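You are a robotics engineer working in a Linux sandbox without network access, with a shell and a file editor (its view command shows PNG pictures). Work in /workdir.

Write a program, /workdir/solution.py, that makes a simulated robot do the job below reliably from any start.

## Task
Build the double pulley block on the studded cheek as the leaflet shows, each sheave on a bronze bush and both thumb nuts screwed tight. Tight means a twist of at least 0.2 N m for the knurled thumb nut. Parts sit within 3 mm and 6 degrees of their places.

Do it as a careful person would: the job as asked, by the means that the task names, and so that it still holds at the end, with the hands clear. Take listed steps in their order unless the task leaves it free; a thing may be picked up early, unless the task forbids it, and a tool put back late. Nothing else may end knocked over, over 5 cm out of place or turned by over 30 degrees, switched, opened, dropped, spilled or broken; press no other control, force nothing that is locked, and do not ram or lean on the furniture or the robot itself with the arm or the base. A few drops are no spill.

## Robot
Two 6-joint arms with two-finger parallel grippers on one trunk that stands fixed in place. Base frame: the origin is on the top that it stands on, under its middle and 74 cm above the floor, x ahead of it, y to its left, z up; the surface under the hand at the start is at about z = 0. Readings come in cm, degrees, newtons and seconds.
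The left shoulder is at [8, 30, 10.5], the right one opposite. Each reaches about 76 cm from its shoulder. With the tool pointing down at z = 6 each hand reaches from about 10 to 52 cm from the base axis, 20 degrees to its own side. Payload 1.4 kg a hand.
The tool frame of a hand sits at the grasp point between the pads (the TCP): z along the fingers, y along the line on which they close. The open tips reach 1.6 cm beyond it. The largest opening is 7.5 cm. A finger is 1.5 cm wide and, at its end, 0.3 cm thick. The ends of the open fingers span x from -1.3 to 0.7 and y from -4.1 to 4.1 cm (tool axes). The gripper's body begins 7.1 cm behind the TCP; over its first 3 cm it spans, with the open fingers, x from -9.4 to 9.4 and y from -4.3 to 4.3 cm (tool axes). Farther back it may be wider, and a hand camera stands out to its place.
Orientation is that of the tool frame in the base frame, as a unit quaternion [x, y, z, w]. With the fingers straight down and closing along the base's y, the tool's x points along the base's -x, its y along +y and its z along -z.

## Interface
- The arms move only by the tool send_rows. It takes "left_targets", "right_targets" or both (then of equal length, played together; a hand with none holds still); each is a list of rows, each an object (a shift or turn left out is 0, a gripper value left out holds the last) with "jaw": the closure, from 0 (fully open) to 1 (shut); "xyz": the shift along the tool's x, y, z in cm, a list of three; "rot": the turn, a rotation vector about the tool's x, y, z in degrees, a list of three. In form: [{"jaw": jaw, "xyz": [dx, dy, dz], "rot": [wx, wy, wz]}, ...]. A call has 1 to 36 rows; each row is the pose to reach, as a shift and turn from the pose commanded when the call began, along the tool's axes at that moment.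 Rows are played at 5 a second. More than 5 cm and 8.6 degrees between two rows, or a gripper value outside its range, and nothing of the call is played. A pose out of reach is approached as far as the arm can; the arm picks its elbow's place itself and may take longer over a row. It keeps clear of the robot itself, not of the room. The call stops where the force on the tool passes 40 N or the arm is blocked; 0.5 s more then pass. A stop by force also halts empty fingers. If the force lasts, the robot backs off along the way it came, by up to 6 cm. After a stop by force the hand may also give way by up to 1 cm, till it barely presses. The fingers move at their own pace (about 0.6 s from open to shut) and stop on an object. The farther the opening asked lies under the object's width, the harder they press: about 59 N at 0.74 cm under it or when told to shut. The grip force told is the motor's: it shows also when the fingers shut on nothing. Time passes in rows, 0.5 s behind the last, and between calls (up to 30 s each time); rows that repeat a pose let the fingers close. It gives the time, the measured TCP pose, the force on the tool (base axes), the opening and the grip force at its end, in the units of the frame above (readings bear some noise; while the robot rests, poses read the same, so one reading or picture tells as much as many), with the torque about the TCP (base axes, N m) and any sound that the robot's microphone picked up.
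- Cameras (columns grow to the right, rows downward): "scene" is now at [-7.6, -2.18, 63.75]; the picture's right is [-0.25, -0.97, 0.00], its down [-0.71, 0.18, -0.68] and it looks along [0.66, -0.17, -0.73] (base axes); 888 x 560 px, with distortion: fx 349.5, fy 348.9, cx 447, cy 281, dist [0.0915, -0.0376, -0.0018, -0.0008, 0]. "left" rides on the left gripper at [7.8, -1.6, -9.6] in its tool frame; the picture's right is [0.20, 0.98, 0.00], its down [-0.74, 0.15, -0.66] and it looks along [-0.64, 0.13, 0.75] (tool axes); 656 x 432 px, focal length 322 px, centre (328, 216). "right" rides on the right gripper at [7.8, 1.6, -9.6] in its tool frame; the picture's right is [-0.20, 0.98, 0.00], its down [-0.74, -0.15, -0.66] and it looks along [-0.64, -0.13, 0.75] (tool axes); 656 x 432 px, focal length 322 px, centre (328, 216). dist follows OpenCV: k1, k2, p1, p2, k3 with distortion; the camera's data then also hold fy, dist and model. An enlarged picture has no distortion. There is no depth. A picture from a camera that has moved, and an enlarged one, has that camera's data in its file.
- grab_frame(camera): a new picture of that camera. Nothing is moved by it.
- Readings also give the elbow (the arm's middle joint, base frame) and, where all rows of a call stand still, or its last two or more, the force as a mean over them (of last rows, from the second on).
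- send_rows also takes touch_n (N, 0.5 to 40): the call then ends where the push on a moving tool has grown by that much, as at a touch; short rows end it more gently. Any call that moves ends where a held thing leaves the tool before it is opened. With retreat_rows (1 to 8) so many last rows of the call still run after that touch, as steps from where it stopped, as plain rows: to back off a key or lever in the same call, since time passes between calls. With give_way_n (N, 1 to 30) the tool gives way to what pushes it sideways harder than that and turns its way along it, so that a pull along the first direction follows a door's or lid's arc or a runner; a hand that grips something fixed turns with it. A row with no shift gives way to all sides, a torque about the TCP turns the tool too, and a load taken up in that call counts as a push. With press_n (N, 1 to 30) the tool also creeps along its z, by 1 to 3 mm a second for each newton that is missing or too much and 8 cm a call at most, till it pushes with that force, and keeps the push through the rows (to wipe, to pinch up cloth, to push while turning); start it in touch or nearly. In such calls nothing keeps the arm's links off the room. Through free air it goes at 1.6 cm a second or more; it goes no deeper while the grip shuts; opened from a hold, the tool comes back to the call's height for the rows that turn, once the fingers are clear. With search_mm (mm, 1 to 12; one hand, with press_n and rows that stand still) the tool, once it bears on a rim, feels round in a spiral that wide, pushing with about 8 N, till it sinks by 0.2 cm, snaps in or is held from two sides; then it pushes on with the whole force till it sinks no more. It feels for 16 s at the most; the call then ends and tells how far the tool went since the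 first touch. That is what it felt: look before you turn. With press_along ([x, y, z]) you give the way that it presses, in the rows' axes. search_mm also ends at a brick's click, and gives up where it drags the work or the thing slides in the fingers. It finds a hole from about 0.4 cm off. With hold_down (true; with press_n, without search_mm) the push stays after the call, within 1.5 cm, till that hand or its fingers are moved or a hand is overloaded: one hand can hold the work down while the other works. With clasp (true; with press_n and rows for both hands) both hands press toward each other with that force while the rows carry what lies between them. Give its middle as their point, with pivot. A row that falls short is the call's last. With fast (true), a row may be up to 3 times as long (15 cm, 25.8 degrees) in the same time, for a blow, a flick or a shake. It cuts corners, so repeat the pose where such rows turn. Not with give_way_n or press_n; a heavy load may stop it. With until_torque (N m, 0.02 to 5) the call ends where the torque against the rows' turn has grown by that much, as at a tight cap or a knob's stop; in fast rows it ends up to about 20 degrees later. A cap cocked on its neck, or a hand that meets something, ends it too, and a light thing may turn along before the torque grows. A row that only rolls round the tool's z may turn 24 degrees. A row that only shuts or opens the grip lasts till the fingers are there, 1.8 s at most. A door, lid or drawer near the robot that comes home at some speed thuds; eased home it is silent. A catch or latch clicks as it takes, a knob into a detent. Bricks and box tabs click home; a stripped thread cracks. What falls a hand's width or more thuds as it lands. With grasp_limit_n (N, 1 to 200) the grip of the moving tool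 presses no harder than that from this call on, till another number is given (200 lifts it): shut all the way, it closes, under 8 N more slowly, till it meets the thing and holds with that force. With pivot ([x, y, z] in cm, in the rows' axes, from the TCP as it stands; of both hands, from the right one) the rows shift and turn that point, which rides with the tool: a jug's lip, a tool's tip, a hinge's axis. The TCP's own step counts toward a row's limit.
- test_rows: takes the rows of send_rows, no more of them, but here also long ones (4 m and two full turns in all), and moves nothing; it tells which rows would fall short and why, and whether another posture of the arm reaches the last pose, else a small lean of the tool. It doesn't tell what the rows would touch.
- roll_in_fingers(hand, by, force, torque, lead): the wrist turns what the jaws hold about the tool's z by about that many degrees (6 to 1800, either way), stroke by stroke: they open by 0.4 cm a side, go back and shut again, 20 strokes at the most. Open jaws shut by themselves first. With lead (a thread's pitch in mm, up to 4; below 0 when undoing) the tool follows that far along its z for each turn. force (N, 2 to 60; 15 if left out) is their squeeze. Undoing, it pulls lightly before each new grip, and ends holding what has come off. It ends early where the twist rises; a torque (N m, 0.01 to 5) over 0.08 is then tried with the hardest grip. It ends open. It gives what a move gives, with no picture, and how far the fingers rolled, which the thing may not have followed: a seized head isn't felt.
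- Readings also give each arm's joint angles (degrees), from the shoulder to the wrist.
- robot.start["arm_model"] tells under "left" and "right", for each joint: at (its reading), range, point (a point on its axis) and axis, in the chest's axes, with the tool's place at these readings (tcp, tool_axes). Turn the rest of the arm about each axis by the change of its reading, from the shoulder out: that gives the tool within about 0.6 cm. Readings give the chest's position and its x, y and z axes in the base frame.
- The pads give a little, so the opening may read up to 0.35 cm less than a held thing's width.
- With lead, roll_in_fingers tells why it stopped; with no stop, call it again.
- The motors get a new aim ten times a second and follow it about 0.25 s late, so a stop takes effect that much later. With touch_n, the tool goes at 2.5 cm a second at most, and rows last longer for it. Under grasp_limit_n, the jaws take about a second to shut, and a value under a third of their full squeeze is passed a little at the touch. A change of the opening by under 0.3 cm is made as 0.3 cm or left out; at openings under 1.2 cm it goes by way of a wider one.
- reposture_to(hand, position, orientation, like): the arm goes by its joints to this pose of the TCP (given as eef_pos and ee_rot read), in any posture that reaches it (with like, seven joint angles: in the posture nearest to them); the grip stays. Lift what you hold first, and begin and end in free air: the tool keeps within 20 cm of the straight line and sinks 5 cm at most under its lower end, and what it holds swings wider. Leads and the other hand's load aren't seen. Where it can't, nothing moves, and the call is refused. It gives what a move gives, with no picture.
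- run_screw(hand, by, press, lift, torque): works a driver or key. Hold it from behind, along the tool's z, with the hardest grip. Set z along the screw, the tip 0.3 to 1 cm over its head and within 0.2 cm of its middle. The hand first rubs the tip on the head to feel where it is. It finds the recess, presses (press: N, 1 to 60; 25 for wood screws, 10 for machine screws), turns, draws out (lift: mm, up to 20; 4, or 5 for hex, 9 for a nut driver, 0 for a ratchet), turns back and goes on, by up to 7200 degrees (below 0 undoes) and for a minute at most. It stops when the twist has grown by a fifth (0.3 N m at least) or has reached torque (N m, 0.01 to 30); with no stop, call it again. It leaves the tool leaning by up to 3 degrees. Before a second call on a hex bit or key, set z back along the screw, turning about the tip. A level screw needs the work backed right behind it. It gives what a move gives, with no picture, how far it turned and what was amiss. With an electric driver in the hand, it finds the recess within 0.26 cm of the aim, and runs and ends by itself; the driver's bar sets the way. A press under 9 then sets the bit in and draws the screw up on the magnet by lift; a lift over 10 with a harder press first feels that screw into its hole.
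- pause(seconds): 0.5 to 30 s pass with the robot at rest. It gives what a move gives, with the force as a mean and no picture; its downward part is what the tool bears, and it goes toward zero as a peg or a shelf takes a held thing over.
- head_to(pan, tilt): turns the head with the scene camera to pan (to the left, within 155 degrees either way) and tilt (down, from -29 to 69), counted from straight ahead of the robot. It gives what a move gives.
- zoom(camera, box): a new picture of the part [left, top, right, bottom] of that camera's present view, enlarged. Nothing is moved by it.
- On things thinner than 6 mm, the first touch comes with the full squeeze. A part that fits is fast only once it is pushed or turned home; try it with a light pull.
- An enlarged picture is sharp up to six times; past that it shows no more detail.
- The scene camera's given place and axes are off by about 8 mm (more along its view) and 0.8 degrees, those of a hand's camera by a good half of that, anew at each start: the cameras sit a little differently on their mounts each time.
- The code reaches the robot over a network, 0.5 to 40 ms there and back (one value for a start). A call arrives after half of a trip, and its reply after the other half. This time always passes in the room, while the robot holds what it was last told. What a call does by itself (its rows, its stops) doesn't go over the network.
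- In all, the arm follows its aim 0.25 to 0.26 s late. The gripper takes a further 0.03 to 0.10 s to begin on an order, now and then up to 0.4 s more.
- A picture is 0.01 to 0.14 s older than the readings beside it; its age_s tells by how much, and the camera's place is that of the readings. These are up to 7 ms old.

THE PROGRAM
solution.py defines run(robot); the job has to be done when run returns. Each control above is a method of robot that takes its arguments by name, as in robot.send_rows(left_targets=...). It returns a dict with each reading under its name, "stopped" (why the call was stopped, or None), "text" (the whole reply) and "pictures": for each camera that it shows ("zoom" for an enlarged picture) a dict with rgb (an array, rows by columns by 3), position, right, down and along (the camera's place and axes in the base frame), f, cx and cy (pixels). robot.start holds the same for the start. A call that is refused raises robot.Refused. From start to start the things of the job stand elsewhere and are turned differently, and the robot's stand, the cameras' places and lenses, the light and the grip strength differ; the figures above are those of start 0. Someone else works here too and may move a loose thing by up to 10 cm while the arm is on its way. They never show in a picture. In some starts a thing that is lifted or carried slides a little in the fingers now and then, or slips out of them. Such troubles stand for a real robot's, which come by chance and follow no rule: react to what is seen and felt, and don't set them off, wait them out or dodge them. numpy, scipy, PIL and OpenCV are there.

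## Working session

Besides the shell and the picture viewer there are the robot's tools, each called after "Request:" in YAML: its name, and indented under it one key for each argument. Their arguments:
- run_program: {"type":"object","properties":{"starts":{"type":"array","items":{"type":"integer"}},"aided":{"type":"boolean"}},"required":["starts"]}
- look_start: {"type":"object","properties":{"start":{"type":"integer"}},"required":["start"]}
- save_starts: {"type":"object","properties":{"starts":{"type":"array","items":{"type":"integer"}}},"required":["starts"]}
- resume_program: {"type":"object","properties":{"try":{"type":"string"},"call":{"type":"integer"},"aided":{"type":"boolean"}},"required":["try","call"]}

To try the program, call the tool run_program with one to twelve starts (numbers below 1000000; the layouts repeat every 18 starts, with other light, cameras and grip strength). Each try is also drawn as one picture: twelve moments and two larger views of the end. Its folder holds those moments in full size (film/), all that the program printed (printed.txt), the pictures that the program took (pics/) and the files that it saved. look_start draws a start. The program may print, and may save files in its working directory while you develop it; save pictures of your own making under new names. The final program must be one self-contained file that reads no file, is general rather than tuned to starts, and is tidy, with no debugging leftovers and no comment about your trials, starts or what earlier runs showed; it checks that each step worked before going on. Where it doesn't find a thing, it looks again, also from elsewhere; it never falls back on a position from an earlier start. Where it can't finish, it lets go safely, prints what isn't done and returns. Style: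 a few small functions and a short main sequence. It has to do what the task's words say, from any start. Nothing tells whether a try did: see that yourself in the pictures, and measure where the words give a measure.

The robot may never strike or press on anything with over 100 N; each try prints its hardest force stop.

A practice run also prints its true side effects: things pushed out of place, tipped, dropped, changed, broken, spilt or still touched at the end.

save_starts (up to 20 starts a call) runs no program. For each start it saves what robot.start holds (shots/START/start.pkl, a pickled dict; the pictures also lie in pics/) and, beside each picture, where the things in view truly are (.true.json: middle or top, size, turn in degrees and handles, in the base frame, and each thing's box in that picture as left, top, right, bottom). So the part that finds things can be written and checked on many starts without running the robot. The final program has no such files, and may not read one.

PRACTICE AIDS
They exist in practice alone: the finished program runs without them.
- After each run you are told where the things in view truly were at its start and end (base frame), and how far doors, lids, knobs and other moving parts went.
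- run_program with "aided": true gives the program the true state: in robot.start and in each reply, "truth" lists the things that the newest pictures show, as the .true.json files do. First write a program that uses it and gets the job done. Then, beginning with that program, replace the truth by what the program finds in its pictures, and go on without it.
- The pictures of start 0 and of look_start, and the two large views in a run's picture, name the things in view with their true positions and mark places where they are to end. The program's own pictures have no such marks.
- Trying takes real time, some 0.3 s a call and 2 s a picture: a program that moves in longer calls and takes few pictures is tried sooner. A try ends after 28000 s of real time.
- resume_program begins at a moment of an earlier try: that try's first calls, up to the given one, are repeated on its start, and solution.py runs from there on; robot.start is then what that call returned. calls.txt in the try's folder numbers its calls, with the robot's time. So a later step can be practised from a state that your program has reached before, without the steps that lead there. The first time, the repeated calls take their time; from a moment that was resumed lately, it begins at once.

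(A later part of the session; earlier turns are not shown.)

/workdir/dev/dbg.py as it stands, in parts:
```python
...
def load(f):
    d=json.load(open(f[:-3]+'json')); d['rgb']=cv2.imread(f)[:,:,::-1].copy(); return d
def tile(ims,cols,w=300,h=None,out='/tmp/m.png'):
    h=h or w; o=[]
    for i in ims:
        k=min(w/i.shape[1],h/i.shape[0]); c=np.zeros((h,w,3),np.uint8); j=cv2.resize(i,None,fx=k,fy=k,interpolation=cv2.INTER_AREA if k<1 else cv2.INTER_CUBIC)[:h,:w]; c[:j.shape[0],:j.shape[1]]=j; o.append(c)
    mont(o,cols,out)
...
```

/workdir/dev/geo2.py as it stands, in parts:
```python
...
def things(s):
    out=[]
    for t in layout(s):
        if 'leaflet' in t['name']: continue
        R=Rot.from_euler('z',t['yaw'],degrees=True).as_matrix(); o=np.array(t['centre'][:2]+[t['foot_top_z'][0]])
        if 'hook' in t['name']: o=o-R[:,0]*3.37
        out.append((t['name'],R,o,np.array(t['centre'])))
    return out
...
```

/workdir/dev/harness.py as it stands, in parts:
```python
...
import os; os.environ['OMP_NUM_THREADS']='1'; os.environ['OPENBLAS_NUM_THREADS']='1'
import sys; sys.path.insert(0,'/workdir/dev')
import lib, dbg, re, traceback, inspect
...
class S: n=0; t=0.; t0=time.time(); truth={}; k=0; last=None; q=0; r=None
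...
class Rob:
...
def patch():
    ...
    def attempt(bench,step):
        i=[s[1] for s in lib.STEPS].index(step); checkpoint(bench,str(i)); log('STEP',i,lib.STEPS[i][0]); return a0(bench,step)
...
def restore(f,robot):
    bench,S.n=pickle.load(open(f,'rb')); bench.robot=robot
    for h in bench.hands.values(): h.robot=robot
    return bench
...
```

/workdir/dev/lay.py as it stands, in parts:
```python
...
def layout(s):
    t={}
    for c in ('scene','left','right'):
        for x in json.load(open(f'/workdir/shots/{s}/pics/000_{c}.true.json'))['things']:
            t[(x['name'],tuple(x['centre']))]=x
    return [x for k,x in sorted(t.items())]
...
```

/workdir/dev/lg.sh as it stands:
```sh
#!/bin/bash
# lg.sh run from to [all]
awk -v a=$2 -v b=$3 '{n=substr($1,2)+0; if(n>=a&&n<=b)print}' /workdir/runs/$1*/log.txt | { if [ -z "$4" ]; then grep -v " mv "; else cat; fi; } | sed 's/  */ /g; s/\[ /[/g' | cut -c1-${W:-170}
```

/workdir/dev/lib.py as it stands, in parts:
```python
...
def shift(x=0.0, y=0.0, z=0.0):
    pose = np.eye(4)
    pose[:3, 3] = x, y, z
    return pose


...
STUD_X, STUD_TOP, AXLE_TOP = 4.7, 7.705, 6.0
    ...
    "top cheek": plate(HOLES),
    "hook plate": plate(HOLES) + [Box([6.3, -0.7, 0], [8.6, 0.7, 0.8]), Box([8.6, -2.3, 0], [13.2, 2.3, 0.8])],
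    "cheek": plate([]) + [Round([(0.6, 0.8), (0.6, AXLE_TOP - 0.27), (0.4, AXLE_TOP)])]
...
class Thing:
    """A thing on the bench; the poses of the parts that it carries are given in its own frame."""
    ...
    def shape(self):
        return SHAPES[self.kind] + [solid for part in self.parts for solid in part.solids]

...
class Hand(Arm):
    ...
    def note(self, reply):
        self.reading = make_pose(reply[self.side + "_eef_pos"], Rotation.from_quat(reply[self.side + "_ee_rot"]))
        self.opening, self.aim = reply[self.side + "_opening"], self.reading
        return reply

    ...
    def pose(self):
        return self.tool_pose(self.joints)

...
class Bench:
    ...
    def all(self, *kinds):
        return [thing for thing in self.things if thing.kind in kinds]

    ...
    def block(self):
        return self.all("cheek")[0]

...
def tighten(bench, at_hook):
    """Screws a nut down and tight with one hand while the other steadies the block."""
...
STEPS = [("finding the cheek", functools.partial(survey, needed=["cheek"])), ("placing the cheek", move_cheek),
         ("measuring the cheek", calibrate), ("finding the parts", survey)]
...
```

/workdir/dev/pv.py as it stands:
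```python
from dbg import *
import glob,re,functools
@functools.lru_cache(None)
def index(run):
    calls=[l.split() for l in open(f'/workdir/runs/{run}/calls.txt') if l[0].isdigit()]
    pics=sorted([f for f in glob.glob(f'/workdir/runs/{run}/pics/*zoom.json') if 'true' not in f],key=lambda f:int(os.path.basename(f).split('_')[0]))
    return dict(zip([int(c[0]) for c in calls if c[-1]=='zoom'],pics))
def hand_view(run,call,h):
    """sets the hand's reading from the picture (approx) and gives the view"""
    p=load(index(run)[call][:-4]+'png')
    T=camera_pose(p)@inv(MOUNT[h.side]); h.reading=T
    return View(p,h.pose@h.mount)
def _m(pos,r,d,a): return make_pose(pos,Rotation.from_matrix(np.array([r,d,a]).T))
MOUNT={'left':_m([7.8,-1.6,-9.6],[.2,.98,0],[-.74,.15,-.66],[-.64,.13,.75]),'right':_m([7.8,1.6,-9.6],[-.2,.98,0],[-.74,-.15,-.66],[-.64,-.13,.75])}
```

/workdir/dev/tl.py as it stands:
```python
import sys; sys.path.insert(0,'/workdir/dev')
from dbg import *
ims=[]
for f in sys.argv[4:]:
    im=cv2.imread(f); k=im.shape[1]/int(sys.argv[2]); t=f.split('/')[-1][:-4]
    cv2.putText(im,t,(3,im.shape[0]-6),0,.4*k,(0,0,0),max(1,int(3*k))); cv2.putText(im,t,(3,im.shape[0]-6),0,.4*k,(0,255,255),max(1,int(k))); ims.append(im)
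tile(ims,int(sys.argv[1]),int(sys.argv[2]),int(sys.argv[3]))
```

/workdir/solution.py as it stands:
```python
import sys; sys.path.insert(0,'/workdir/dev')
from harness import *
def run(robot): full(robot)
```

```bash
cd /workdir; export PYTHONPATH=dev:$PYTHONPATH OMP_NUM_THREADS=1; R=runs/034_start115; python3 dev/tl.py 3 500 330 $R/d0569.jpg $R/d0613.jpg $R/d0627.jpg $R/d0634.jpg $R/d0635.jpg $R/d1012.jpg; grep -h "seat nut" runs/03[14]*/log.txt | head -40 | cut -d' ' -f4- | tr '\n' ';'; ls $R; grep -i "nut" $R/printed.txt | head -3
```

```text
seat nut q0.67 dz -0.11;seat nut q0.66 dz -0.13;seat nut q0.57 dz -0.14;seat nut q0.61 dz -0.11;seat nut q0.66 dz -0.08;seat nut q0.63 dz -0.07;seat nut q0.65 dz -0.09;seat nut q0.56 dz -0.08;seat nut q0.63 dz -0.03;seat nut q0.64 dz 0.01;seat nut q0.67 dz -0.05;seat nut q0.57 dz -0.21;seat nut q0.66 dz -0.14;seat nut q0.64 dz -0.15;seat nut q0.59 dz -0.24;seat nut q0.66 dz -0.08;seat nut q0.73 dz -0.05;seat nut q0.79 dz -0.07;seat nut q0.61 dz -0.10;seat nut q0.66 dz -0.03;seat nut q0.66 dz -0.03;seat nut q0.65 dz -0.05;seat nut q0.65 dz -0.12;seat nut q0.66 dz -0.00;seat nut q0.61 dz -8.00;seat nut q0.53 dz -8.00;seat nut q0.79 dz -8.00;seat nut q0.76 dz -8.00;seat nut q0.55 dz -8.00;seat nut q0.66 dz 0.01;seat nut q0.67 dz -0.01;seat nut q0.60 dz -0.13;seat nut q0.65 dz -0.08;seat nut q0.73 dz -0.05;seat nut q0.69 dz -0.03;seat nut q0.62 dz -0.04;seat nut q0.61 dz -0.02;seat nut q0.70 dz -0.10;seat nut q0.64 dz -0.01;seat nut q0.67 dz -0.09;calls.txt
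cp_0.pkl
cp_1.pkl
cp_10.pkl
cp_11.pkl
cp_12.pkl
cp_13.pkl
cp_14.pkl
cp_15.pkl
cp_16.pkl
cp_2.pkl
cp_3.pkl
cp_4.pkl
cp_5.pkl
cp_6.pkl
cp_7.pkl
cp_8.pkl
cp_9.pkl
d0032.jpg
d0034.jpg
d0036.jpg
d0043.jpg
d0051.jpg
d0056.jpg
d0058.jpg
d0060.jpg
d0062.jpg
d0064.jpg
d0068.jpg
d0070.jpg
d0072.jpg
d0074.jpg
d0076.jpg
d0106.jpg
d0109.jpg
d0115.jpg
d0117.jpg
d0120.jpg
d0121.jpg
d0128.jpg
d0135.jpg
d0136.jpg
d0138.jpg
d0140.jpg
d0141.jpg
d0147.jpg
d0149.jpg
d0154.jpg
d0155.jpg
d0159.jpg
d0163.jpg
d0168.jpg
d0175.jpg
d0176.jpg
d0180.jpg
d0182.jpg
d0183.jpg
d0189.jpg
d0191.jpg
d0193.jpg
d0194.jpg
d0198.jpg
d0201.jpg
d0207.jpg
d0212.jpg
d0213.jpg
d0215.jpg
d0219.jpg
d0225.jpg
d0227.jpg
d0229.jpg
d0230.jpg
d0235.jpg
d0241.jpg
d0242.jpg
d0247.jpg
d0249.jpg
d0251.jpg
d0296.jpg
d0298.jpg
d0300.jpg
d0309.jpg
d0312.jpg
d0315.jpg
d0316.jpg
d0319.jpg
d0325.jpg
d0329.jpg
d0334.jpg
d0335.jpg
d0337.jpg
d0339.jpg
d0347.jpg
d0349.jpg
d0353.jpg
d0354.jpg
d0361.jpg
d0368.jpg
d0369.jpg
d0372.jpg
d0374.jpg
d0380.jpg
d0382.jpg
d0384.jpg
d0385.jpg
d0388.jpg
d0393.jpg
d0394.jpg
d0396.jpg
d0399.jpg
d0405.jpg
d0407.jpg
d0409.jpg
d0410.jpg
d0413.jpg
d0418.jpg
d0419.jpg
d0423.jpg
d0425.jpg
d0428.jpg
d0438.jpg
d0440.jpg
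d0443.jpg
d0444.jpg
d0447.jpg
d0452.jpg
d0453.jpg
d0456.jpg
d0460.jpg
d0471.jpg
d0474.jpg
d0477.jpg
d0478.jpg
d0481.jpg
d0484.jpg
d0490.jpg
d0491.jpg
d0493.jpg
d0495.jpg
d0501.jpg
d0503.jpg
d0505.jpg
d0506.jpg
d0510.jpg
d0515.jpg
d0516.jpg
d0518.jpg
d0520.jpg
d0533.jpg
d0535.jpg
d0542.jpg
d0544.jpg
d0546.jpg
d0547.jpg
d0554.jpg
d0560.jpg
d0566.jpg
d0567.jpg
d0569.jpg
d0571.jpg
d0578.jpg
d0613.jpg
d0616.jpg
d0622.jpg
d0624.jpg
d0627.jpg
d0628.jpg
d0630.jpg
d0634.jpg
d0635.jpg
d1011.jpg
d1012.jpg
d1385.jpg
d1386.jpg
d1765.jpg
d1766.jpg
d2133.jpg
d2134.jpg
film
film.png
log.txt
pics
printed.txt
solution.py
[579] Setback: the nut is not in the fingers
[635] Setback: the nut is not on its seat
[1012] Setback: the nut is not on its seat
```

View /tmp/m.png

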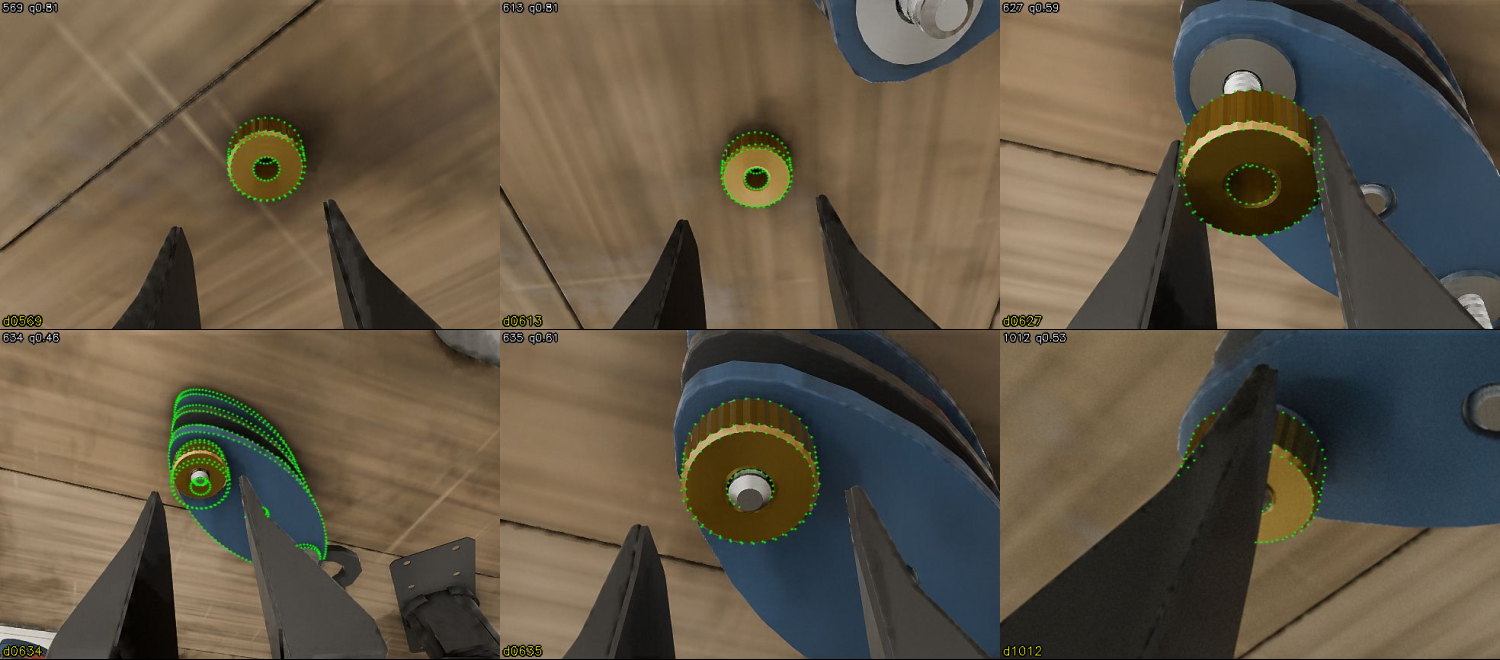

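```bash
cd /workdir; export PYTHONPATH=dev:$PYTHONPATH OMP_NUM_THREADS=1; python3 - <<'E'
from pv import *
ims=[]
for c,k in ((571,.45),(578,.8),(616,.45),(622,.8),(613,.25),(635,.7)):
    im=cv2.imread(index('034_start115')[c][:-4]+'png'); h,w=im.shape[:2]; r=int(h*k/2); im=im[h//2-r:h//2+r,w//2-r:w//2+r]; im=cv2.resize(im,(450,450),interpolation=cv2.INTER_CUBIC); cv2.putText(im,str(c),(3,20),0,.7,(255,255,255),2); ims.append(im)
tile(ims,3,450)
for c in (569,613,616,635):
    f=index('034_start115')[c][:-4]+'true.json'
    if os.path.exists(f): print(c,[t for t in (lambda d:d if isinstance(d,list) else d.get('things',d))(json.load(open(f))) if 'nut' in t['name']])
E
ls runs/034_start115/pics | head -5
```

```text
000_left.json
000_left.png
000_right.json
000_right.png
000_scene.json
```

View /tmp/m.png

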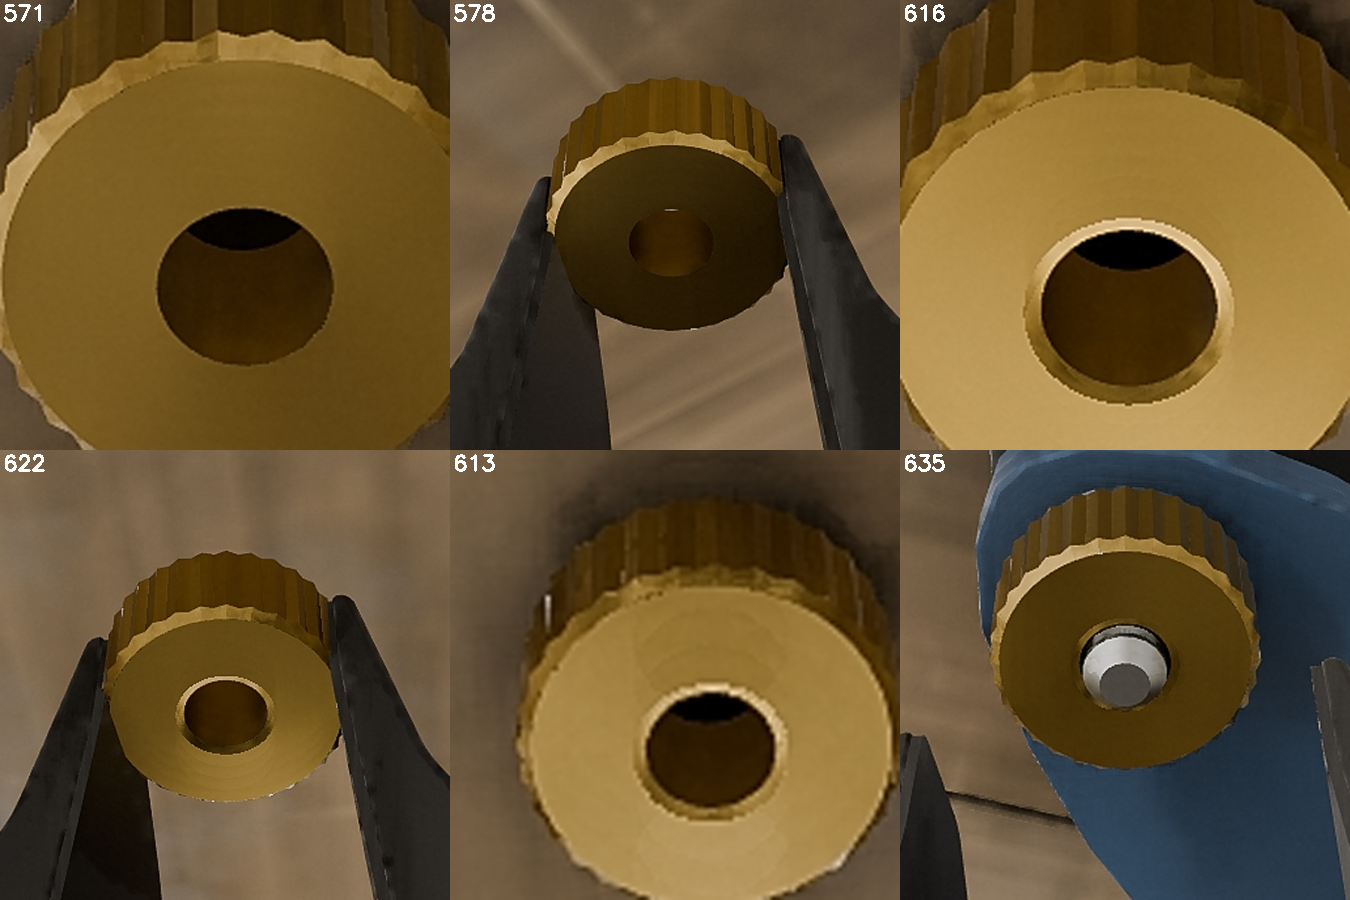

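```bash
cd /workdir; cat > dev/sol_r.py <<'E'
import sys; sys.path.insert(0,'/workdir/dev')
from harness import *
def run(robot):
    patch(); robot=Rob(robot); B=restore('/workdir/runs/034_start115/cp_16.pkl',robot); S.n=635
    r=robot.pause(seconds=0.5)
    for h in B.hands.values(): h.note(r)
    B.things.remove(min(B.all('nut'),key=lambda t:t.pose[0,3])); B.block.parts.append(Thing('nut',shift(STUD_X,0,6.25)))
    B.block.parts[-1].pose[2,3]=6.25
    lib.attempt(B,lib.STEPS[17][1])
    hook=next(p for p in B.block.parts if p.kind=='hook plate')
    import functools
    s0=lib.stroke; n=[0]
    def stroke(*a):
        n[0]+=1
        if n[0]>7: raise SystemExit
        return s0(*a)
    lib.stroke=stroke
    try: lib.tighten(B,at_hook=bool(hook.pose[0,0]>0))
    except SystemExit: pass
E
cp dev/sol_r.py solution.py; W=200 dev/lg.sh 034_start122 1 60 all | cut -c1-150 | grep -v "^.*SORT" | sed -n 1,30p; W=220 dev/lg.sh 034_start122 60 1300 | grep "SORT\|hook\|SETB" | cut -c1-230 | head -50
```

```text
[1 6] mv l 10 [13.49 42.69 14.2 ] miss [0.18 0.03 0.1 0.43 -0.13 -0.3 ] F [0.5, -2.7, -1.4] Mz 0.08 op 7.49 make_room
[2 10] mv r 10 [13.21 -42.54 14.02] miss [-0.1 0.12 -0.08 0.24 0.25 -0.16] F [1.7, 0.8, 0.6] Mz -0.09 op 7.49 make_room
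[3 11] CHECKPOINT 0 real 9 cpu 3 [0. 0. 0. 0. 0. 0.] [0. 0. 0. 0. 0. 0.] [0. 0.]
[3 11] STEP 0 finding the cheek
[26 11] CHECKPOINT 1 real 129 cpu 38 [0. 0. 0. 0. 0. 0.] [0. 0. 0. 0. 0. 0.] [0. 0.]
[26 11] STEP 1 placing the cheek
[26 11] grasp cheek right [2.46 -52.67 0. ] tilt0 lean0
[27 48] mv r 13 [2.71 -52.82 11.08] miss [0.22 -0.25 0.27 -0.36 -0.28 0.58] F [-0.1, 0.4, 1.3] Mz 0.07 op 2.5 drive
[28 48] see r cheek q0.73 [1.95 0.8 0.17 0.15 -0.08 -4.14] z0.17 tilt0.2 true[-1.12 0.37] 
[28 48] grasp cheek right [4.42 -51.87 0.17] tilt0 lean0
[29 52] mv r 4 [4.21 -51.96 10.72] miss [-0.21 -0.16 -0.26 -0.02 0.19 -0.8 ] F [-2.2, -4.9, 2.0] Mz 0.0 op 2.5 drive
[30 52] see r cheek q0.74 [0.02 0.06 -0.18 -0.1 0.05 0.9 ] z-0.01 tilt0.1 true[-1.14 0.32] 
[31 54] mv r 1 [4.47 -51.65 10.72] miss [0.03 0.07 -0.07 0.18 -0.27 -0.02] F [-0.1, 1.8, -1.9] Mz -0.03 op 2.5 settle
[32 54] see r cheek q0.75 [-0.19 0.07 -0. 0.11 -0.03 1.13] z-0.01 tilt0.2 true[-0.95 0.25] 
[33 56] mv r 1 [4.35 -51.56 6.42] miss [0.09 0.1 0.28 -0.24 -0.13 0.33] F [0.0, 0.0, 1.4] Mz 0.0 op 2.5 pick
[34 57] mv r 1 [4.26 -51.62 5.85] miss [0. 0.04 0.02 -0.14 0.11 0.25] F [-0.1, -2.0, 1.4] Mz -0.01 op 2.5 settle
[35 58] mv r 2 [4.25 -51.59 5.8 ] miss [-0.01 0.03 -0.05 0.33 0.14 0. ] F [0.3, 0.2, 1.5] Mz 0.06 op 1.13 pick
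[36 59] mv r 1 [4.28 -51.65 6.42] miss [0.02 0.02 -0.82 0.33 -0.08 -0.07] F [0.6, 0.5, -5.3] Mz -0.04 op 1.13 pick
[37 60] mv r 1 [4.24 -51.8 10.65] miss [-0.01 -0.12 -0.14 0.26 0. -0.07] F [0.1, 0.1, -5.7] Mz -0.03 op 1.13 settle
[38 60] hold cheek q0.73 [-0.16 -0.02 -0.04 -0.15 -0.41 -0.18] op 1.13
[40 70] mv r 41 [18.88 -1.48 8.72] miss [0.14 0.07 -0.1 -0.86 -0.01 0.11] F [1.3, 2.7, 0.5] Mz 0.06 op 1.15 drive
[41 70] STOPPED send_rows stopped in row 1 (right hand): the held thing left the tool; the commanded pose is now the measured one
[41 70] mv r 1 [18.89 -1.56 8.51] miss [0.15 -0.01 2.18 -0.71 -0.21 0.1 ] F [-2.2, -3.5, -0.8] Mz -0.05 op 0.0 settle
[41 70] SETBACK the cheek is not in the fingers < attempt move_cheek set_down settle move
[42 72] mv r 2 [18.89 -1.52 8.52] miss [-0. 0.04 0.01 0.11 0.02 -0.11] F [-0.9, -1.2, 0.2] Mz -0.02 op 1.2 clear_hands
[43 72] mv r 1 [18.87 -1.57 10.41] miss [-0.02 -0.05 -0.29 -0.38 0.17 0.11] F [0.4, 0.2, -1.5] Mz 0.03 op 1.2 lift
[44 80] mv r 35 [13.35 -42.59 14.13] miss [0.04 0.07 0.03 0.22 0.02 -0.01] F [1.2, -0.8, 1.9] Mz -0.05 op 1.2 drive
[67 80] SORT le(50,-42,0.0)0 st(41,-35,0.0)0 ch(19,-2,0.0)115 to(36,-60,1.8)127 nu(34,-46,0.0)132 sh(53,-12,0.0)129 bu(14,-14,0.0)125 bu(39,-20,0.0)123 sp(16,-18,0.0)123 wa(41,-38,2.2)121 sp(21,-20,0.0)120 sp(42,2,0.0)11
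[69 116] SORT le(50,-42,0.0)0 st(41,-35,0.0)0 ch(19,-2,0.0)115 to(36,-60,1.8)127 nu(34,-46,0.0)132 sh(53,-12,0.0)129 wa(41,-38,2.2)127 bu(14,-14,0.0)125 bu(39,-20,0.0)123 sp(16,-18,0.0)123 sp(21,-20,0.0)120 sp(42,2,0.0)1
[71 125] SORT le(50,-42,0.0)0 st(41,-35,0.0)0 ch(19,-2,0.0)115 to(36,-60,1.8)127 wa(41,-38,2.2)145 nu(34,-46,0.0)132 sh(53,-12,0.0)129 bu(14,-14,0.0)125 bu(39,-20,0.0)123 sp(16,-18,0.0)123 sp(21,-20,0.0)120 sp(42,2,0.0)1
[71 125] SORT le(50,-42,0.0)0 st(41,-35,0.0)0 ch(19,-2,0.0)115 to(36,-60,1.8)127 wa(41,-38,2.2)145 nu(34,-46,0.0)132 sh(53,-12,0.0)129 bu(14,-14,0.0)125 bu(39,-20,0.0)123 sp(16,-18,0.0)123 sp(21,-20,0.0)120 sp(42,2,0.0)1
[95 135] SORT le(50,-42,0.0)0 st(41,-35,0.0)0 ch(19,-2,0.0)115 ho(36,-60,1.8)81 ra(36,-60,0.0)0 wa(41,-38,2.2)145 nu(34,-46,0.0)141 sh(53,-12,0.0)129 bu(14,-14,0.0)125 bu(39,-20,0.0)123 sp(16,-18,0.0)123 sp(21,-20,0.0)12
[157 253] SORT le(50,-42,0.0)0 st(41,-35,0.0)0 ch(19,-2,0.0)115 ho(36,-60,1.8)81 ra(36,-60,0.0)0 wa(41,-38,2.2)145 nu(34,-46,0.0)144 sh(53,-12,0.0)129 bu(14,-14,0.0)125 bu(39,-20,0.0)123 sp(16,-18,0.0)123 sp(21,-20,0.0)1
[162 253] SORT le(50,-42,0.0)0 st(41,-35,0.0)0 ch(19,-2,0.0)115 ho(36,-60,1.8)81 ra(36,-60,0.0)0 wa(41,-38,2.2)145 nu(34,-46,0.0)144 sh(53,-12,0.0)129 bu(14,-14,0.0)125 bu(39,-20,0.0)123 sp(16,-18,0.0)123 sp(21,-20,0.0)1
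[187 300] SORT le(50,-42,0.0)0 st(41,-35,0.0)0 ch(19,-2,0.0)115 ho(36,-60,1.8)81 ra(36,-60,0.0)0 wa(41,-38,2.2)145 nu(34,-46,0.0)144 sh(53,-12,0.0)132 bu(14,-14,0.0)125 bu(39,-20,0.0)123 sp(16,-18,0.0)123 sp(21,-20,0.0)1
[220 342] SORT le(50,-42,0.0)0 st(41,-35,0.0)0 ch(19,-2,0.0)115 ho(36,-60,1.8)81 ra(36,-60,0.0)0 wa(41,-38,2.2)145 nu(34,-46,0.0)144 sh(53,-12,0.0)132 bu(14,-14,0.0)125 bu(39,-20,0.0)123 sp(16,-18,0.0)123 sh(16,-40,0.0)1
[276 384] SORT le(50,-42,0.0)0 st(41,-35,0.0)0 ch(19,-2,0.0)115 ho(36,-60,1.8)81 ra(36,-60,0.0)0 to(30,-61,0.0)112 wa(41,-38,2.2)145 nu(34,-46,0.0)144 sh(53,-12,0.0)132 bu(14,-14,0.0)125 bu(39,-20,0.0)123 sp(16,-18,0.0)1
[322 449] SORT le(50,-42,0.0)0 st(41,-35,0.0)0 ch(19,-1,-0.2)0 ra(36,-60,0.0)0 ho(29,-61,0.0)77 to(36,-60,1.8)101 nu(20,-58,0.0)142 bu(14,-14,0.0)127 bu(39,-20,0.0)120 sp(16,-18,0.0)116 sp(21,-20,0.0)114 sp(33,-10,0.0)11
[351 510] SETBACK the sheave is not where it was < attempt add_part pick sight
[377 521] SORT le(50,-42,0.0)0 st(41,-35,0.0)0 ch(19,-1,0.1)0 ra(36,-60,0.0)0 ho(29,-61,0.0)0 to(36,-60,1.8)111 nu(35,-45,0.0)144 sh(59,-8,0.0)129 wa(41,-38,2.2)122 sp(16,-18,0.0)121 bu(40,-20,0.0)121 sp(21,-20,0.0)117 s
[478 659] STEP 8 putting on a hook plate
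[478 659] SETBACK there is no way to grip the hook plate < attempt add_part pick choose_grasp
[505 671] SORT le(50,-42,0.0)0 st(41,-35,0.0)0 ch(19,-1,0.3)0 ra(36,-60,0.0)0 to(36,-60,1.8)122 nu(35,-45,0.0)128 sh(59,-8,0.0)128 bu(40,-20,0.0)122 wa(42,-38,2.2)122 sp(21,-20,0.0)118 sp(42,3,0.0)115 nu(21,-58,0.0)0 wa(
[680 808] SORT le(50,-42,0.0)0 st(41,-35,0.0)0 ch(19,-1,0.3)0 ra(36,-60,0.0)0 to(36,-60,1.8)127 nu(35,-45,0.0)128 sh(59,-8,0.0)128 bu(40,-20,0.0)122 wa(42,-38,2.2)122 sp(21,-20,0.0)118 sp(42,3,0.0)115 nu(21,-58,0.0)0 wa(
[711 823] SORT le(50,-42,0.0)0 st(41,-35,0.0)0 ch(19,-1,0.3)0 ra(36,-60,0.0)0 to(35,-60,1.8)148 nu(35,-45,0.0)128 sh(59,-8,0.0)128 bu(40,-20,0.0)122 wa(42,-38,2.2)122 sp(21,-20,0.0)118 sp(42,3,0.0)115 nu(21,-58,0.0)0 wa(
[769 852] SORT le(50,-42,0.0)0 st(41,-35,0.0)0 ch(19,-1,0.3)0 ra(36,-60,0.0)0 ho(28,-62,0.0)0 to(35,-60,1.8)148 nu(35,-45,0.0)128 sh(59,-8,0.0)128 bu(40,-20,0.0)122 wa(42,-38,2.2)122 sp(21,-20,0.0)118 sp(42,3,0.0)115 nu(
[769 852] SETBACK there is no way to grip the hook plate < attempt add_part pick choose_grasp
[793 865] SORT le(50,-42,0.0)0 st(41,-35,0.0)0 ch(19,-1,0.3)0 ra(36,-60,0.0)0 to(36,-60,1.8)105 nu(35,-45,0.0)144 sh(59,-8,0.0)129 bu(40,-20,0.0)124 wa(42,-38,2.2)120 sp(21,-20,0.0)120 sp(42,3,0.0)117 nu(21,-58,0.0)0 wa(
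[847 911] SORT le(50,-42,0.0)0 st(41,-35,0.0)0 ch(19,-1,0.3)0 ra(36,-60,0.0)0 to(36,-60,1.8)106 nu(35,-45,0.0)144 sh(59,-8,0.0)129 bu(40,-20,0.0)124 wa(42,-38,2.2)120 sp(21,-20,0.0)120 sp(42,3,0.0)117 nu(21,-58,0.0)0 wa(
[884 933] SORT le(50,-42,0.0)0 st(41,-35,0.0)0 ch(19,-1,0.3)0 ra(36,-60,0.0)0 ho(27,-63,0.0)0 to(36,-60,1.8)106 nu(35,-45,0.0)144 sh(59,-8,0.0)129 bu(40,-20,0.0)124 wa(42,-38,2.2)120 sp(21,-20,0.0)120 sp(42,3,0.0)117 nu(
[884 933] grasp hook plate right [27.08 -63. 0. ] tilt0 lean0
[886 950] see r hook plate q0.49 [0. 0. 0. 0. 0. 0.] z0.00 tilt0.0 true[0.69 3.47] 
[886 950] SETBACK the hook plate is not where it was < attempt add_part pick sight
[911 958] SORT le(50,-42,0.0)0 st(41,-35,0.0)0 ch(19,-1,0.3)0 ra(36,-60,0.0)0 to(36,-60,1.8)108 nu(35,-45,0.0)143 sh(59,-8,0.0)128 bu(40,-20,0.0)124 wa(42,-38,2.2)120 sp(21,-20,0.0)119 sp(42,3,0.0)117 nu(21,-58,0.0)0 wa(
[935 983] SORT le(50,-42,0.0)0 st(41,-35,0.0)0 ch(19,-1,0.3)0 ra(36,-60,0.0)0 ho(36,-60,1.8)59 nu(35,-45,0.0)143 sh(59,-8,0.0)128 bu(40,-20,0.0)124 wa(42,-38,2.2)120 sp(21,-20,0.0)119 sp(42,3,0.0)117 nu(21,-58,0.0)0 wa(4
[999 1022] SORT le(50,-42,0.0)0 st(41,-35,0.0)0 ch(19,-1,0.3)0 ra(36,-60,0.0)0 ho(36,-60,1.8)59 to(35,-61,1.8)147 nu(35,-45,0.0)143 sh(59,-8,0.0)128 bu(40,-20,0.0)124 wa(42,-38,2.2)120 sp(21,-20,0.0)119 sp(42,3,0.0)117 n
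[999 1022] SETBACK there is no way to grip the hook plate < attempt add_part pick choose_grasp
[1023 1038] SORT le(50,-42,0.0)0 st(41,-35,0.0)0 ch(19,-1,0.3)0 ra(36,-60,0.0)0 to(36,-60,1.8)109 nu(35,-45,0.0)143 sh(59,-8,0.0)128 wa(42,-38,2.2)122 bu(40,-20,0.0)122 sp(42,3,0.0)121 sp(21,-20,0.0)120 nu(21,-58,0.0)0 w
[1111 1114] SORT le(50,-42,0.0)0 st(41,-35,0.0)0 ch(19,-1,0.3)0 ra(36,-60,0.0)0 ho(36,-60,1.8)82 to(35,-61,1.8)109 nu(35,-45,0.0)143 sh(59,-8,0.0)128 wa(42,-38,2.2)122 bu(40,-20,0.0)122 sp(42,3,0.0)121 sp(21,-20,0.0)120 
[1111 1114] SETBACK there is no way to grip the hook plate < attempt add_part pick choose_grasp
[1135 1129] SORT le(50,-42,0.0)0 st(41,-35,0.0)0 ch(19,-1,0.3)0 ra(36,-60,0.0)0 to(36,-60,1.8)106 nu(35,-45,0.0)139 sh(59,-8,0.0)127 wa(42,-38,2.2)121 bu(40,-20,0.0)120 sp(42,3,0.0)119 sp(21,-20,0.0)119 nu(21,-58,0.0)0 w
[1164 1154] SORT le(50,-42,0.0)0 st(41,-35,0.0)0 ch(19,-1,0.3)0 ra(36,-60,0.0)0 to(36,-61,1.8)151 nu(35,-45,0.0)139 sh(59,-8,0.0)127 wa(42,-38,2.2)121 bu(40,-20,0.0)120 sp(42,3,0.0)119 sp(21,-20,0.0)119 nu(21,-58,0.0)0 w
[1223 1187] SORT le(50,-42,0.0)0 st(41,-35,0.0)0 ch(19,-1,0.3)0 ra(36,-60,0.0)0 ho(27,-61,0.0)96 to(36,-61,1.8)151 nu(35,-45,0.0)139 sh(59,-8,0.0)127 wa(42,-38,2.2)121 bu(40,-20,0.0)120 sp(42,3,0.0)119 sp(21,-20,0.0)119 
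```

Request:
resume_program:
  try: "034_start115"
  call: 635
  aided: true

```text
start 115: the program ran to its end; ended at 1662 s after 870 calls; force stops 0; side effects: none; picture: runs/035_start115/film.png
truly, at the start (base frame, cm): studded cheek middle [44.6, -39.0, 3.9], turned -63.0 degrees; hook plate middle [56.2, -32.8, 2.2], turned -45.0 degrees; top cheek middle [60.8, -24.5, 2.2], turned -45.0 degrees; bronze bush middle [60.9, -15.3, 0.9], turned -79.0 degrees; rope sheave middle [37.1, -9.4, 0.8], turned -88.0 degrees; steel spacer middle [38.0, 9.0, 0.9], turned 34.0 degrees; steel spacer middle [27.3, -10.2, 0.9], turned 90.0 degrees; bronze bush middle [35.0, -16.3, 0.9], turned -28.0 degrees; rope sheave middle [26.1, -1.2, 0.8], turned -29.0 degrees; steel spacer middle [17.1, 15.0, 0.9], turned -155.0 degrees; steel spacer middle [21.7, 15.5, 0.9], turned -42.0 degrees; thick washer middle [44.9, -0.4, 2.3], turned -45.0 degrees; thick washer middle [48.5, -3.3, 1.6], turned -39.0 degrees; knurled thumb nut middle [23.3, -21.3, 0.6], turned 93.0 degrees; knurled thumb nut middle [44.4, -14.3, 0.6], turned -137.0 degrees; pulley leaflet middle [56.7, 15.0, 13.3], turned -44.0 degrees
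truly, at the end (base frame, cm): studded cheek middle [16.9, 4.1, 3.9], turned -77.0 degrees; hook plate middle [16.1, 7.5, 3.0], turned 103.0 degrees; top cheek middle [16.8, 4.1, 5.6], turned 103.0 degrees; rope sheave middle [16.9, 4.2, 4.2], turned -17.0 degrees; steel spacer middle [15.8, 8.8, 4.3], turned -9.0 degrees; rope sheave middle [16.8, 4.2, 1.6], turned 17.0 degrees; thick washer middle [17.9, -0.4, 6.1], turned -30.0 degrees; thick washer middle [15.8, 8.7, 6.1], turned 155.0 degrees; knurled thumb nut middle [17.9, -0.4, 6.8], turned -31.0 degrees; knurled thumb nut middle [15.8, 8.7, 6.8], turned -39.0 degrees; pulley leaflet middle [56.7, 15.0, 13.3], turned -44.0 degrees
[648] Setback: the nut is not in the fingers
[704] Setback: the nut is not on its seat
[1080] Setback: the nut is not on its seat
```

```bash
cd /workdir; grep -E "stroke|SETB|plan|seat|STOP" runs/035_start115/log.txt | cut -c1-140 | tail -32
```

```text
[1472 1610]    mv r 5 [17.62 -0.43  8.23] miss [-0.02  0.06  0.06  0.19 -0.18 -0.29] F [-3.0, -7.9, -2.6] Mz -0.04 op 4.23 stroke
[1472 1610]  stroke 66 (False,) z6.26 from home [0. 0.]
[1474 1615]    mv r 2 [17.67 -0.41  8.22] miss [ 0.05  0.02 -0.01  0.    0.    0.15] F [0.9, 1.4, -0.3] Mz 0.03 op 2.39 stroke
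[1475 1617]    mv r 9 [17.7  -0.64  8.1 ] miss [ 0.06 -0.15 -0.06 -0.48 -0.16  0.73] F [0.3, 1.4, 2.0] Mz 0.05 op 2.39 stroke
[1476 1618]    mv r 2 [17.69 -0.66  8.09] miss [-0.01 -0.02 -0.01 -0.11  0.03  0.11] F [-0.1, -0.1, 0.7] Mz 0.0 op 4.21 stroke
[1477 1620]    mv r 5 [17.6  -0.64  8.12] miss [-0.03 -0.15 -0.04  0.15 -0.07 -0.51] F [-1.6, -5.8, -2.5] Mz -0.02 op 4.21 stroke
[1477 1620]  stroke 65 (False,) z6.26 from home [0.01 0.01]
[1480 1624]    mv r 2 [17.65 -0.42  8.2 ] miss [ 0.09 -0.05  0.01 -0.1  -0.03  0.26] F [0.4, 1.3, 0.5] Mz 0.0 op 2.46 stroke
[1481 1627]    mv r 9 [17.62 -0.56  8.08] miss [-0.01 -0.07 -0.1  -0.71 -0.12  0.62] F [3.9, 5.6, 2.4] Mz 0.05 op 2.46 stroke
[1482 1628]    mv r 2 [17.56 -0.56  8.04] miss [-0.07  0.01 -0.04 -0.03 -0.12 -0.11] F [-1.1, -0.4, 0.2] Mz 0.05 op 4.16 stroke
[1483 1629]    mv r 5 [17.63 -0.52  8.25] miss [-0.   -0.02  0.07  0.37  0.01 -0.15] F [1.2, 1.4, 0.4] Mz -0.04 op 4.16 stroke
[1483 1629]  stroke 66 (False,) z6.28 from home [-0.09  0.02]
[1485 1632]    mv r 2 [17.63 -0.41  8.23] miss [ 0.    0.11 -0.01 -0.19  0.18  0.11] F [0.0, 0.5, 0.0] Mz 0.01 op 2.3 stroke
[1486 1634]    mv r 9 [17.68 -0.64  8.1 ] miss [ 0.04 -0.15 -0.07 -0.62 -0.25  0.74] F [-0.1, -2.4, 0.5] Mz 0.04 op 2.3 stroke
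[1487 1635]    mv r 2 [17.58 -0.67  8.07] miss [-0.1  -0.03 -0.03 -0.06  0.25  0.13] F [-1.5, 0.0, -0.3] Mz -0.01 op 4.21 stroke
[1488 1637]    mv r 5 [17.74 -0.57  8.24] miss [ 0.1  -0.07  0.08  0.27 -0.39 -0.29] F [-0.3, -3.2, -2.5] Mz -0.04 op 4.21 stroke
[1488 1637]  stroke 65 (False,) z6.27 from home [-0.03  0.08]
[1491 1641]    mv r 2 [17.62 -0.39  8.12] miss [-0.03  0.04  0.   -0.15  0.07  0.26] F [0.6, 0.5, 0.3] Mz -0.04 op 2.48 stroke
[1492 1643]    mv r 9 [17.67 -0.62  8.05] miss [ 0.04 -0.12 -0.15 -1.1  -0.25  0.88] F [1.1, 2.0, 0.2] Mz 0.04 op 2.48 stroke
[1493 1644]    mv r 2 [17.68 -0.68  8.05] miss [ 0.01 -0.07  0.01  0.11 -0.02  0.11] F [-0.7, -1.1, -0.4] Mz 0.01 op 4.19 stroke
[1494 1646]    mv r 5 [17.6  -0.53  8.26] miss [-0.03 -0.03  0.05 -0.04  0.1  -0.3 ] F [-2.9, -7.8, -2.6] Mz -0.03 op 4.19 stroke
[1494 1646]  stroke 65 (False,) z6.30 from home [-0.06  0.01]
[1496 1649]    mv r 2 [17.62 -0.44  8.24] miss [ 0.02  0.09 -0.02 -0.04  0.11  0.25] F [0.7, -0.4, 0.6] Mz -0.01 op 2.3 stroke
[1497 1651]    mv r 9 [17.65 -0.63  8.13] miss [ 0.01 -0.14 -0.06 -0.59 -0.14  0.62] F [1.9, 3.0, 1.3] Mz 0.03 op 2.3 stroke
[1498 1652]    mv r 2 [17.61 -0.66  8.08] miss [-0.04 -0.03 -0.05 -0.14 -0.08  0.25] F [0.0, 0.0, 0.0] Mz 0.01 op 4.19 stroke
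[1499 1654]    mv r 5 [17.76 -0.51  8.2 ] miss [ 0.12 -0.02  0.01 -0.04  0.11 -0.66] F [-3.7, -7.3, -2.7] Mz -0.04 op 4.19 stroke
[1499 1654]  stroke 65 (False,) z6.29 from home [-0.08  0.02]
[1501 1657]    mv r 2 [17.68 -0.41  8.18] miss [-0.08  0.11 -0.02  0.29 -0.14  0.36] F [1.0, -1.0, -0.6] Mz 0.01 op 2.48 stroke
[1502 1659]    mv r 9 [17.71 -0.65  8.11] miss [ 0.07 -0.16 -0.09 -0.95 -0.16  0.99] F [1.1, 2.3, -0.2] Mz 0.06 op 2.48 stroke
[1503 1660]    mv r 2 [17.62 -0.73  8.09] miss [-0.09 -0.08 -0.02 -0.22  0.06  0.22] F [-0.8, -0.2, -0.9] Mz -0.04 op 4.19 stroke
[1504 1662]    mv r 5 [17.69 -0.48  8.27] miss [ 0.06  0.02  0.07  0.34 -0.25 -0.25] F [-1.3, -4.2, -0.3] Mz -0.06 op 4.19 stroke
[1504 1662]  stroke 64 (False,) z6.30 from home [-0.01 -0.02]
```

```bash
cd /workdir; export PYTHONPATH=dev:$PYTHONPATH OMP_NUM_THREADS=1; cat dev/t32.py | head -30; R=20 python3 dev/t32.py 034_start122 30 -62
```

```text
# views that show a point: t32.py run x y [first last]
from dbg import *
import glob
run=sys.argv[1]; P=np.array([float(sys.argv[2]),float(sys.argv[3]),.8]); ims=[]; seen=[]
for f in sorted(glob.glob(f'runs/{run}/pics/*.json'),key=lambda f:int(os.path.basename(f).split('_')[0])):
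    if 'true' in f or 'zoom' not in f: continue
    d=json.load(open(f)); d['rgb']=np.zeros((560,888,3) if d['position'][2]>60 else (432,656,3),np.uint8)
    v=View(d,camera_pose(d)); uv=v.pixels(P)
    if not v.shows(P) or (P-v.eye)@v.pose[:3,2]<1 or min(uv.min(),(v.size-uv).min())<40: continue
    n=int(os.path.basename(f).split('_')[0])
    if seen and n-seen[-1][0]<25 and norm(seen[-1][1]-v.eye)<1: continue
    seen.append((n,v.eye)); im=cv2.imread(f[:-4]+'png'); r=int(float(os.environ.get('R',9))*v.scale(P)); u=uv.astype(int)
    im=cv2.copyMakeBorder(im,r,r,r,r,0)[u[1]:u[1]+2*r,u[0]:u[0]+2*r]; im=cv2.resize(im,(260,260))
    cv2.putText(im,'%d eye %.0f %.0f %.0f'%(n,*v.eye),(3,14),0,.45,(0,255,255),1); ims.append(im)
tile(ims[:24],6,260)
```

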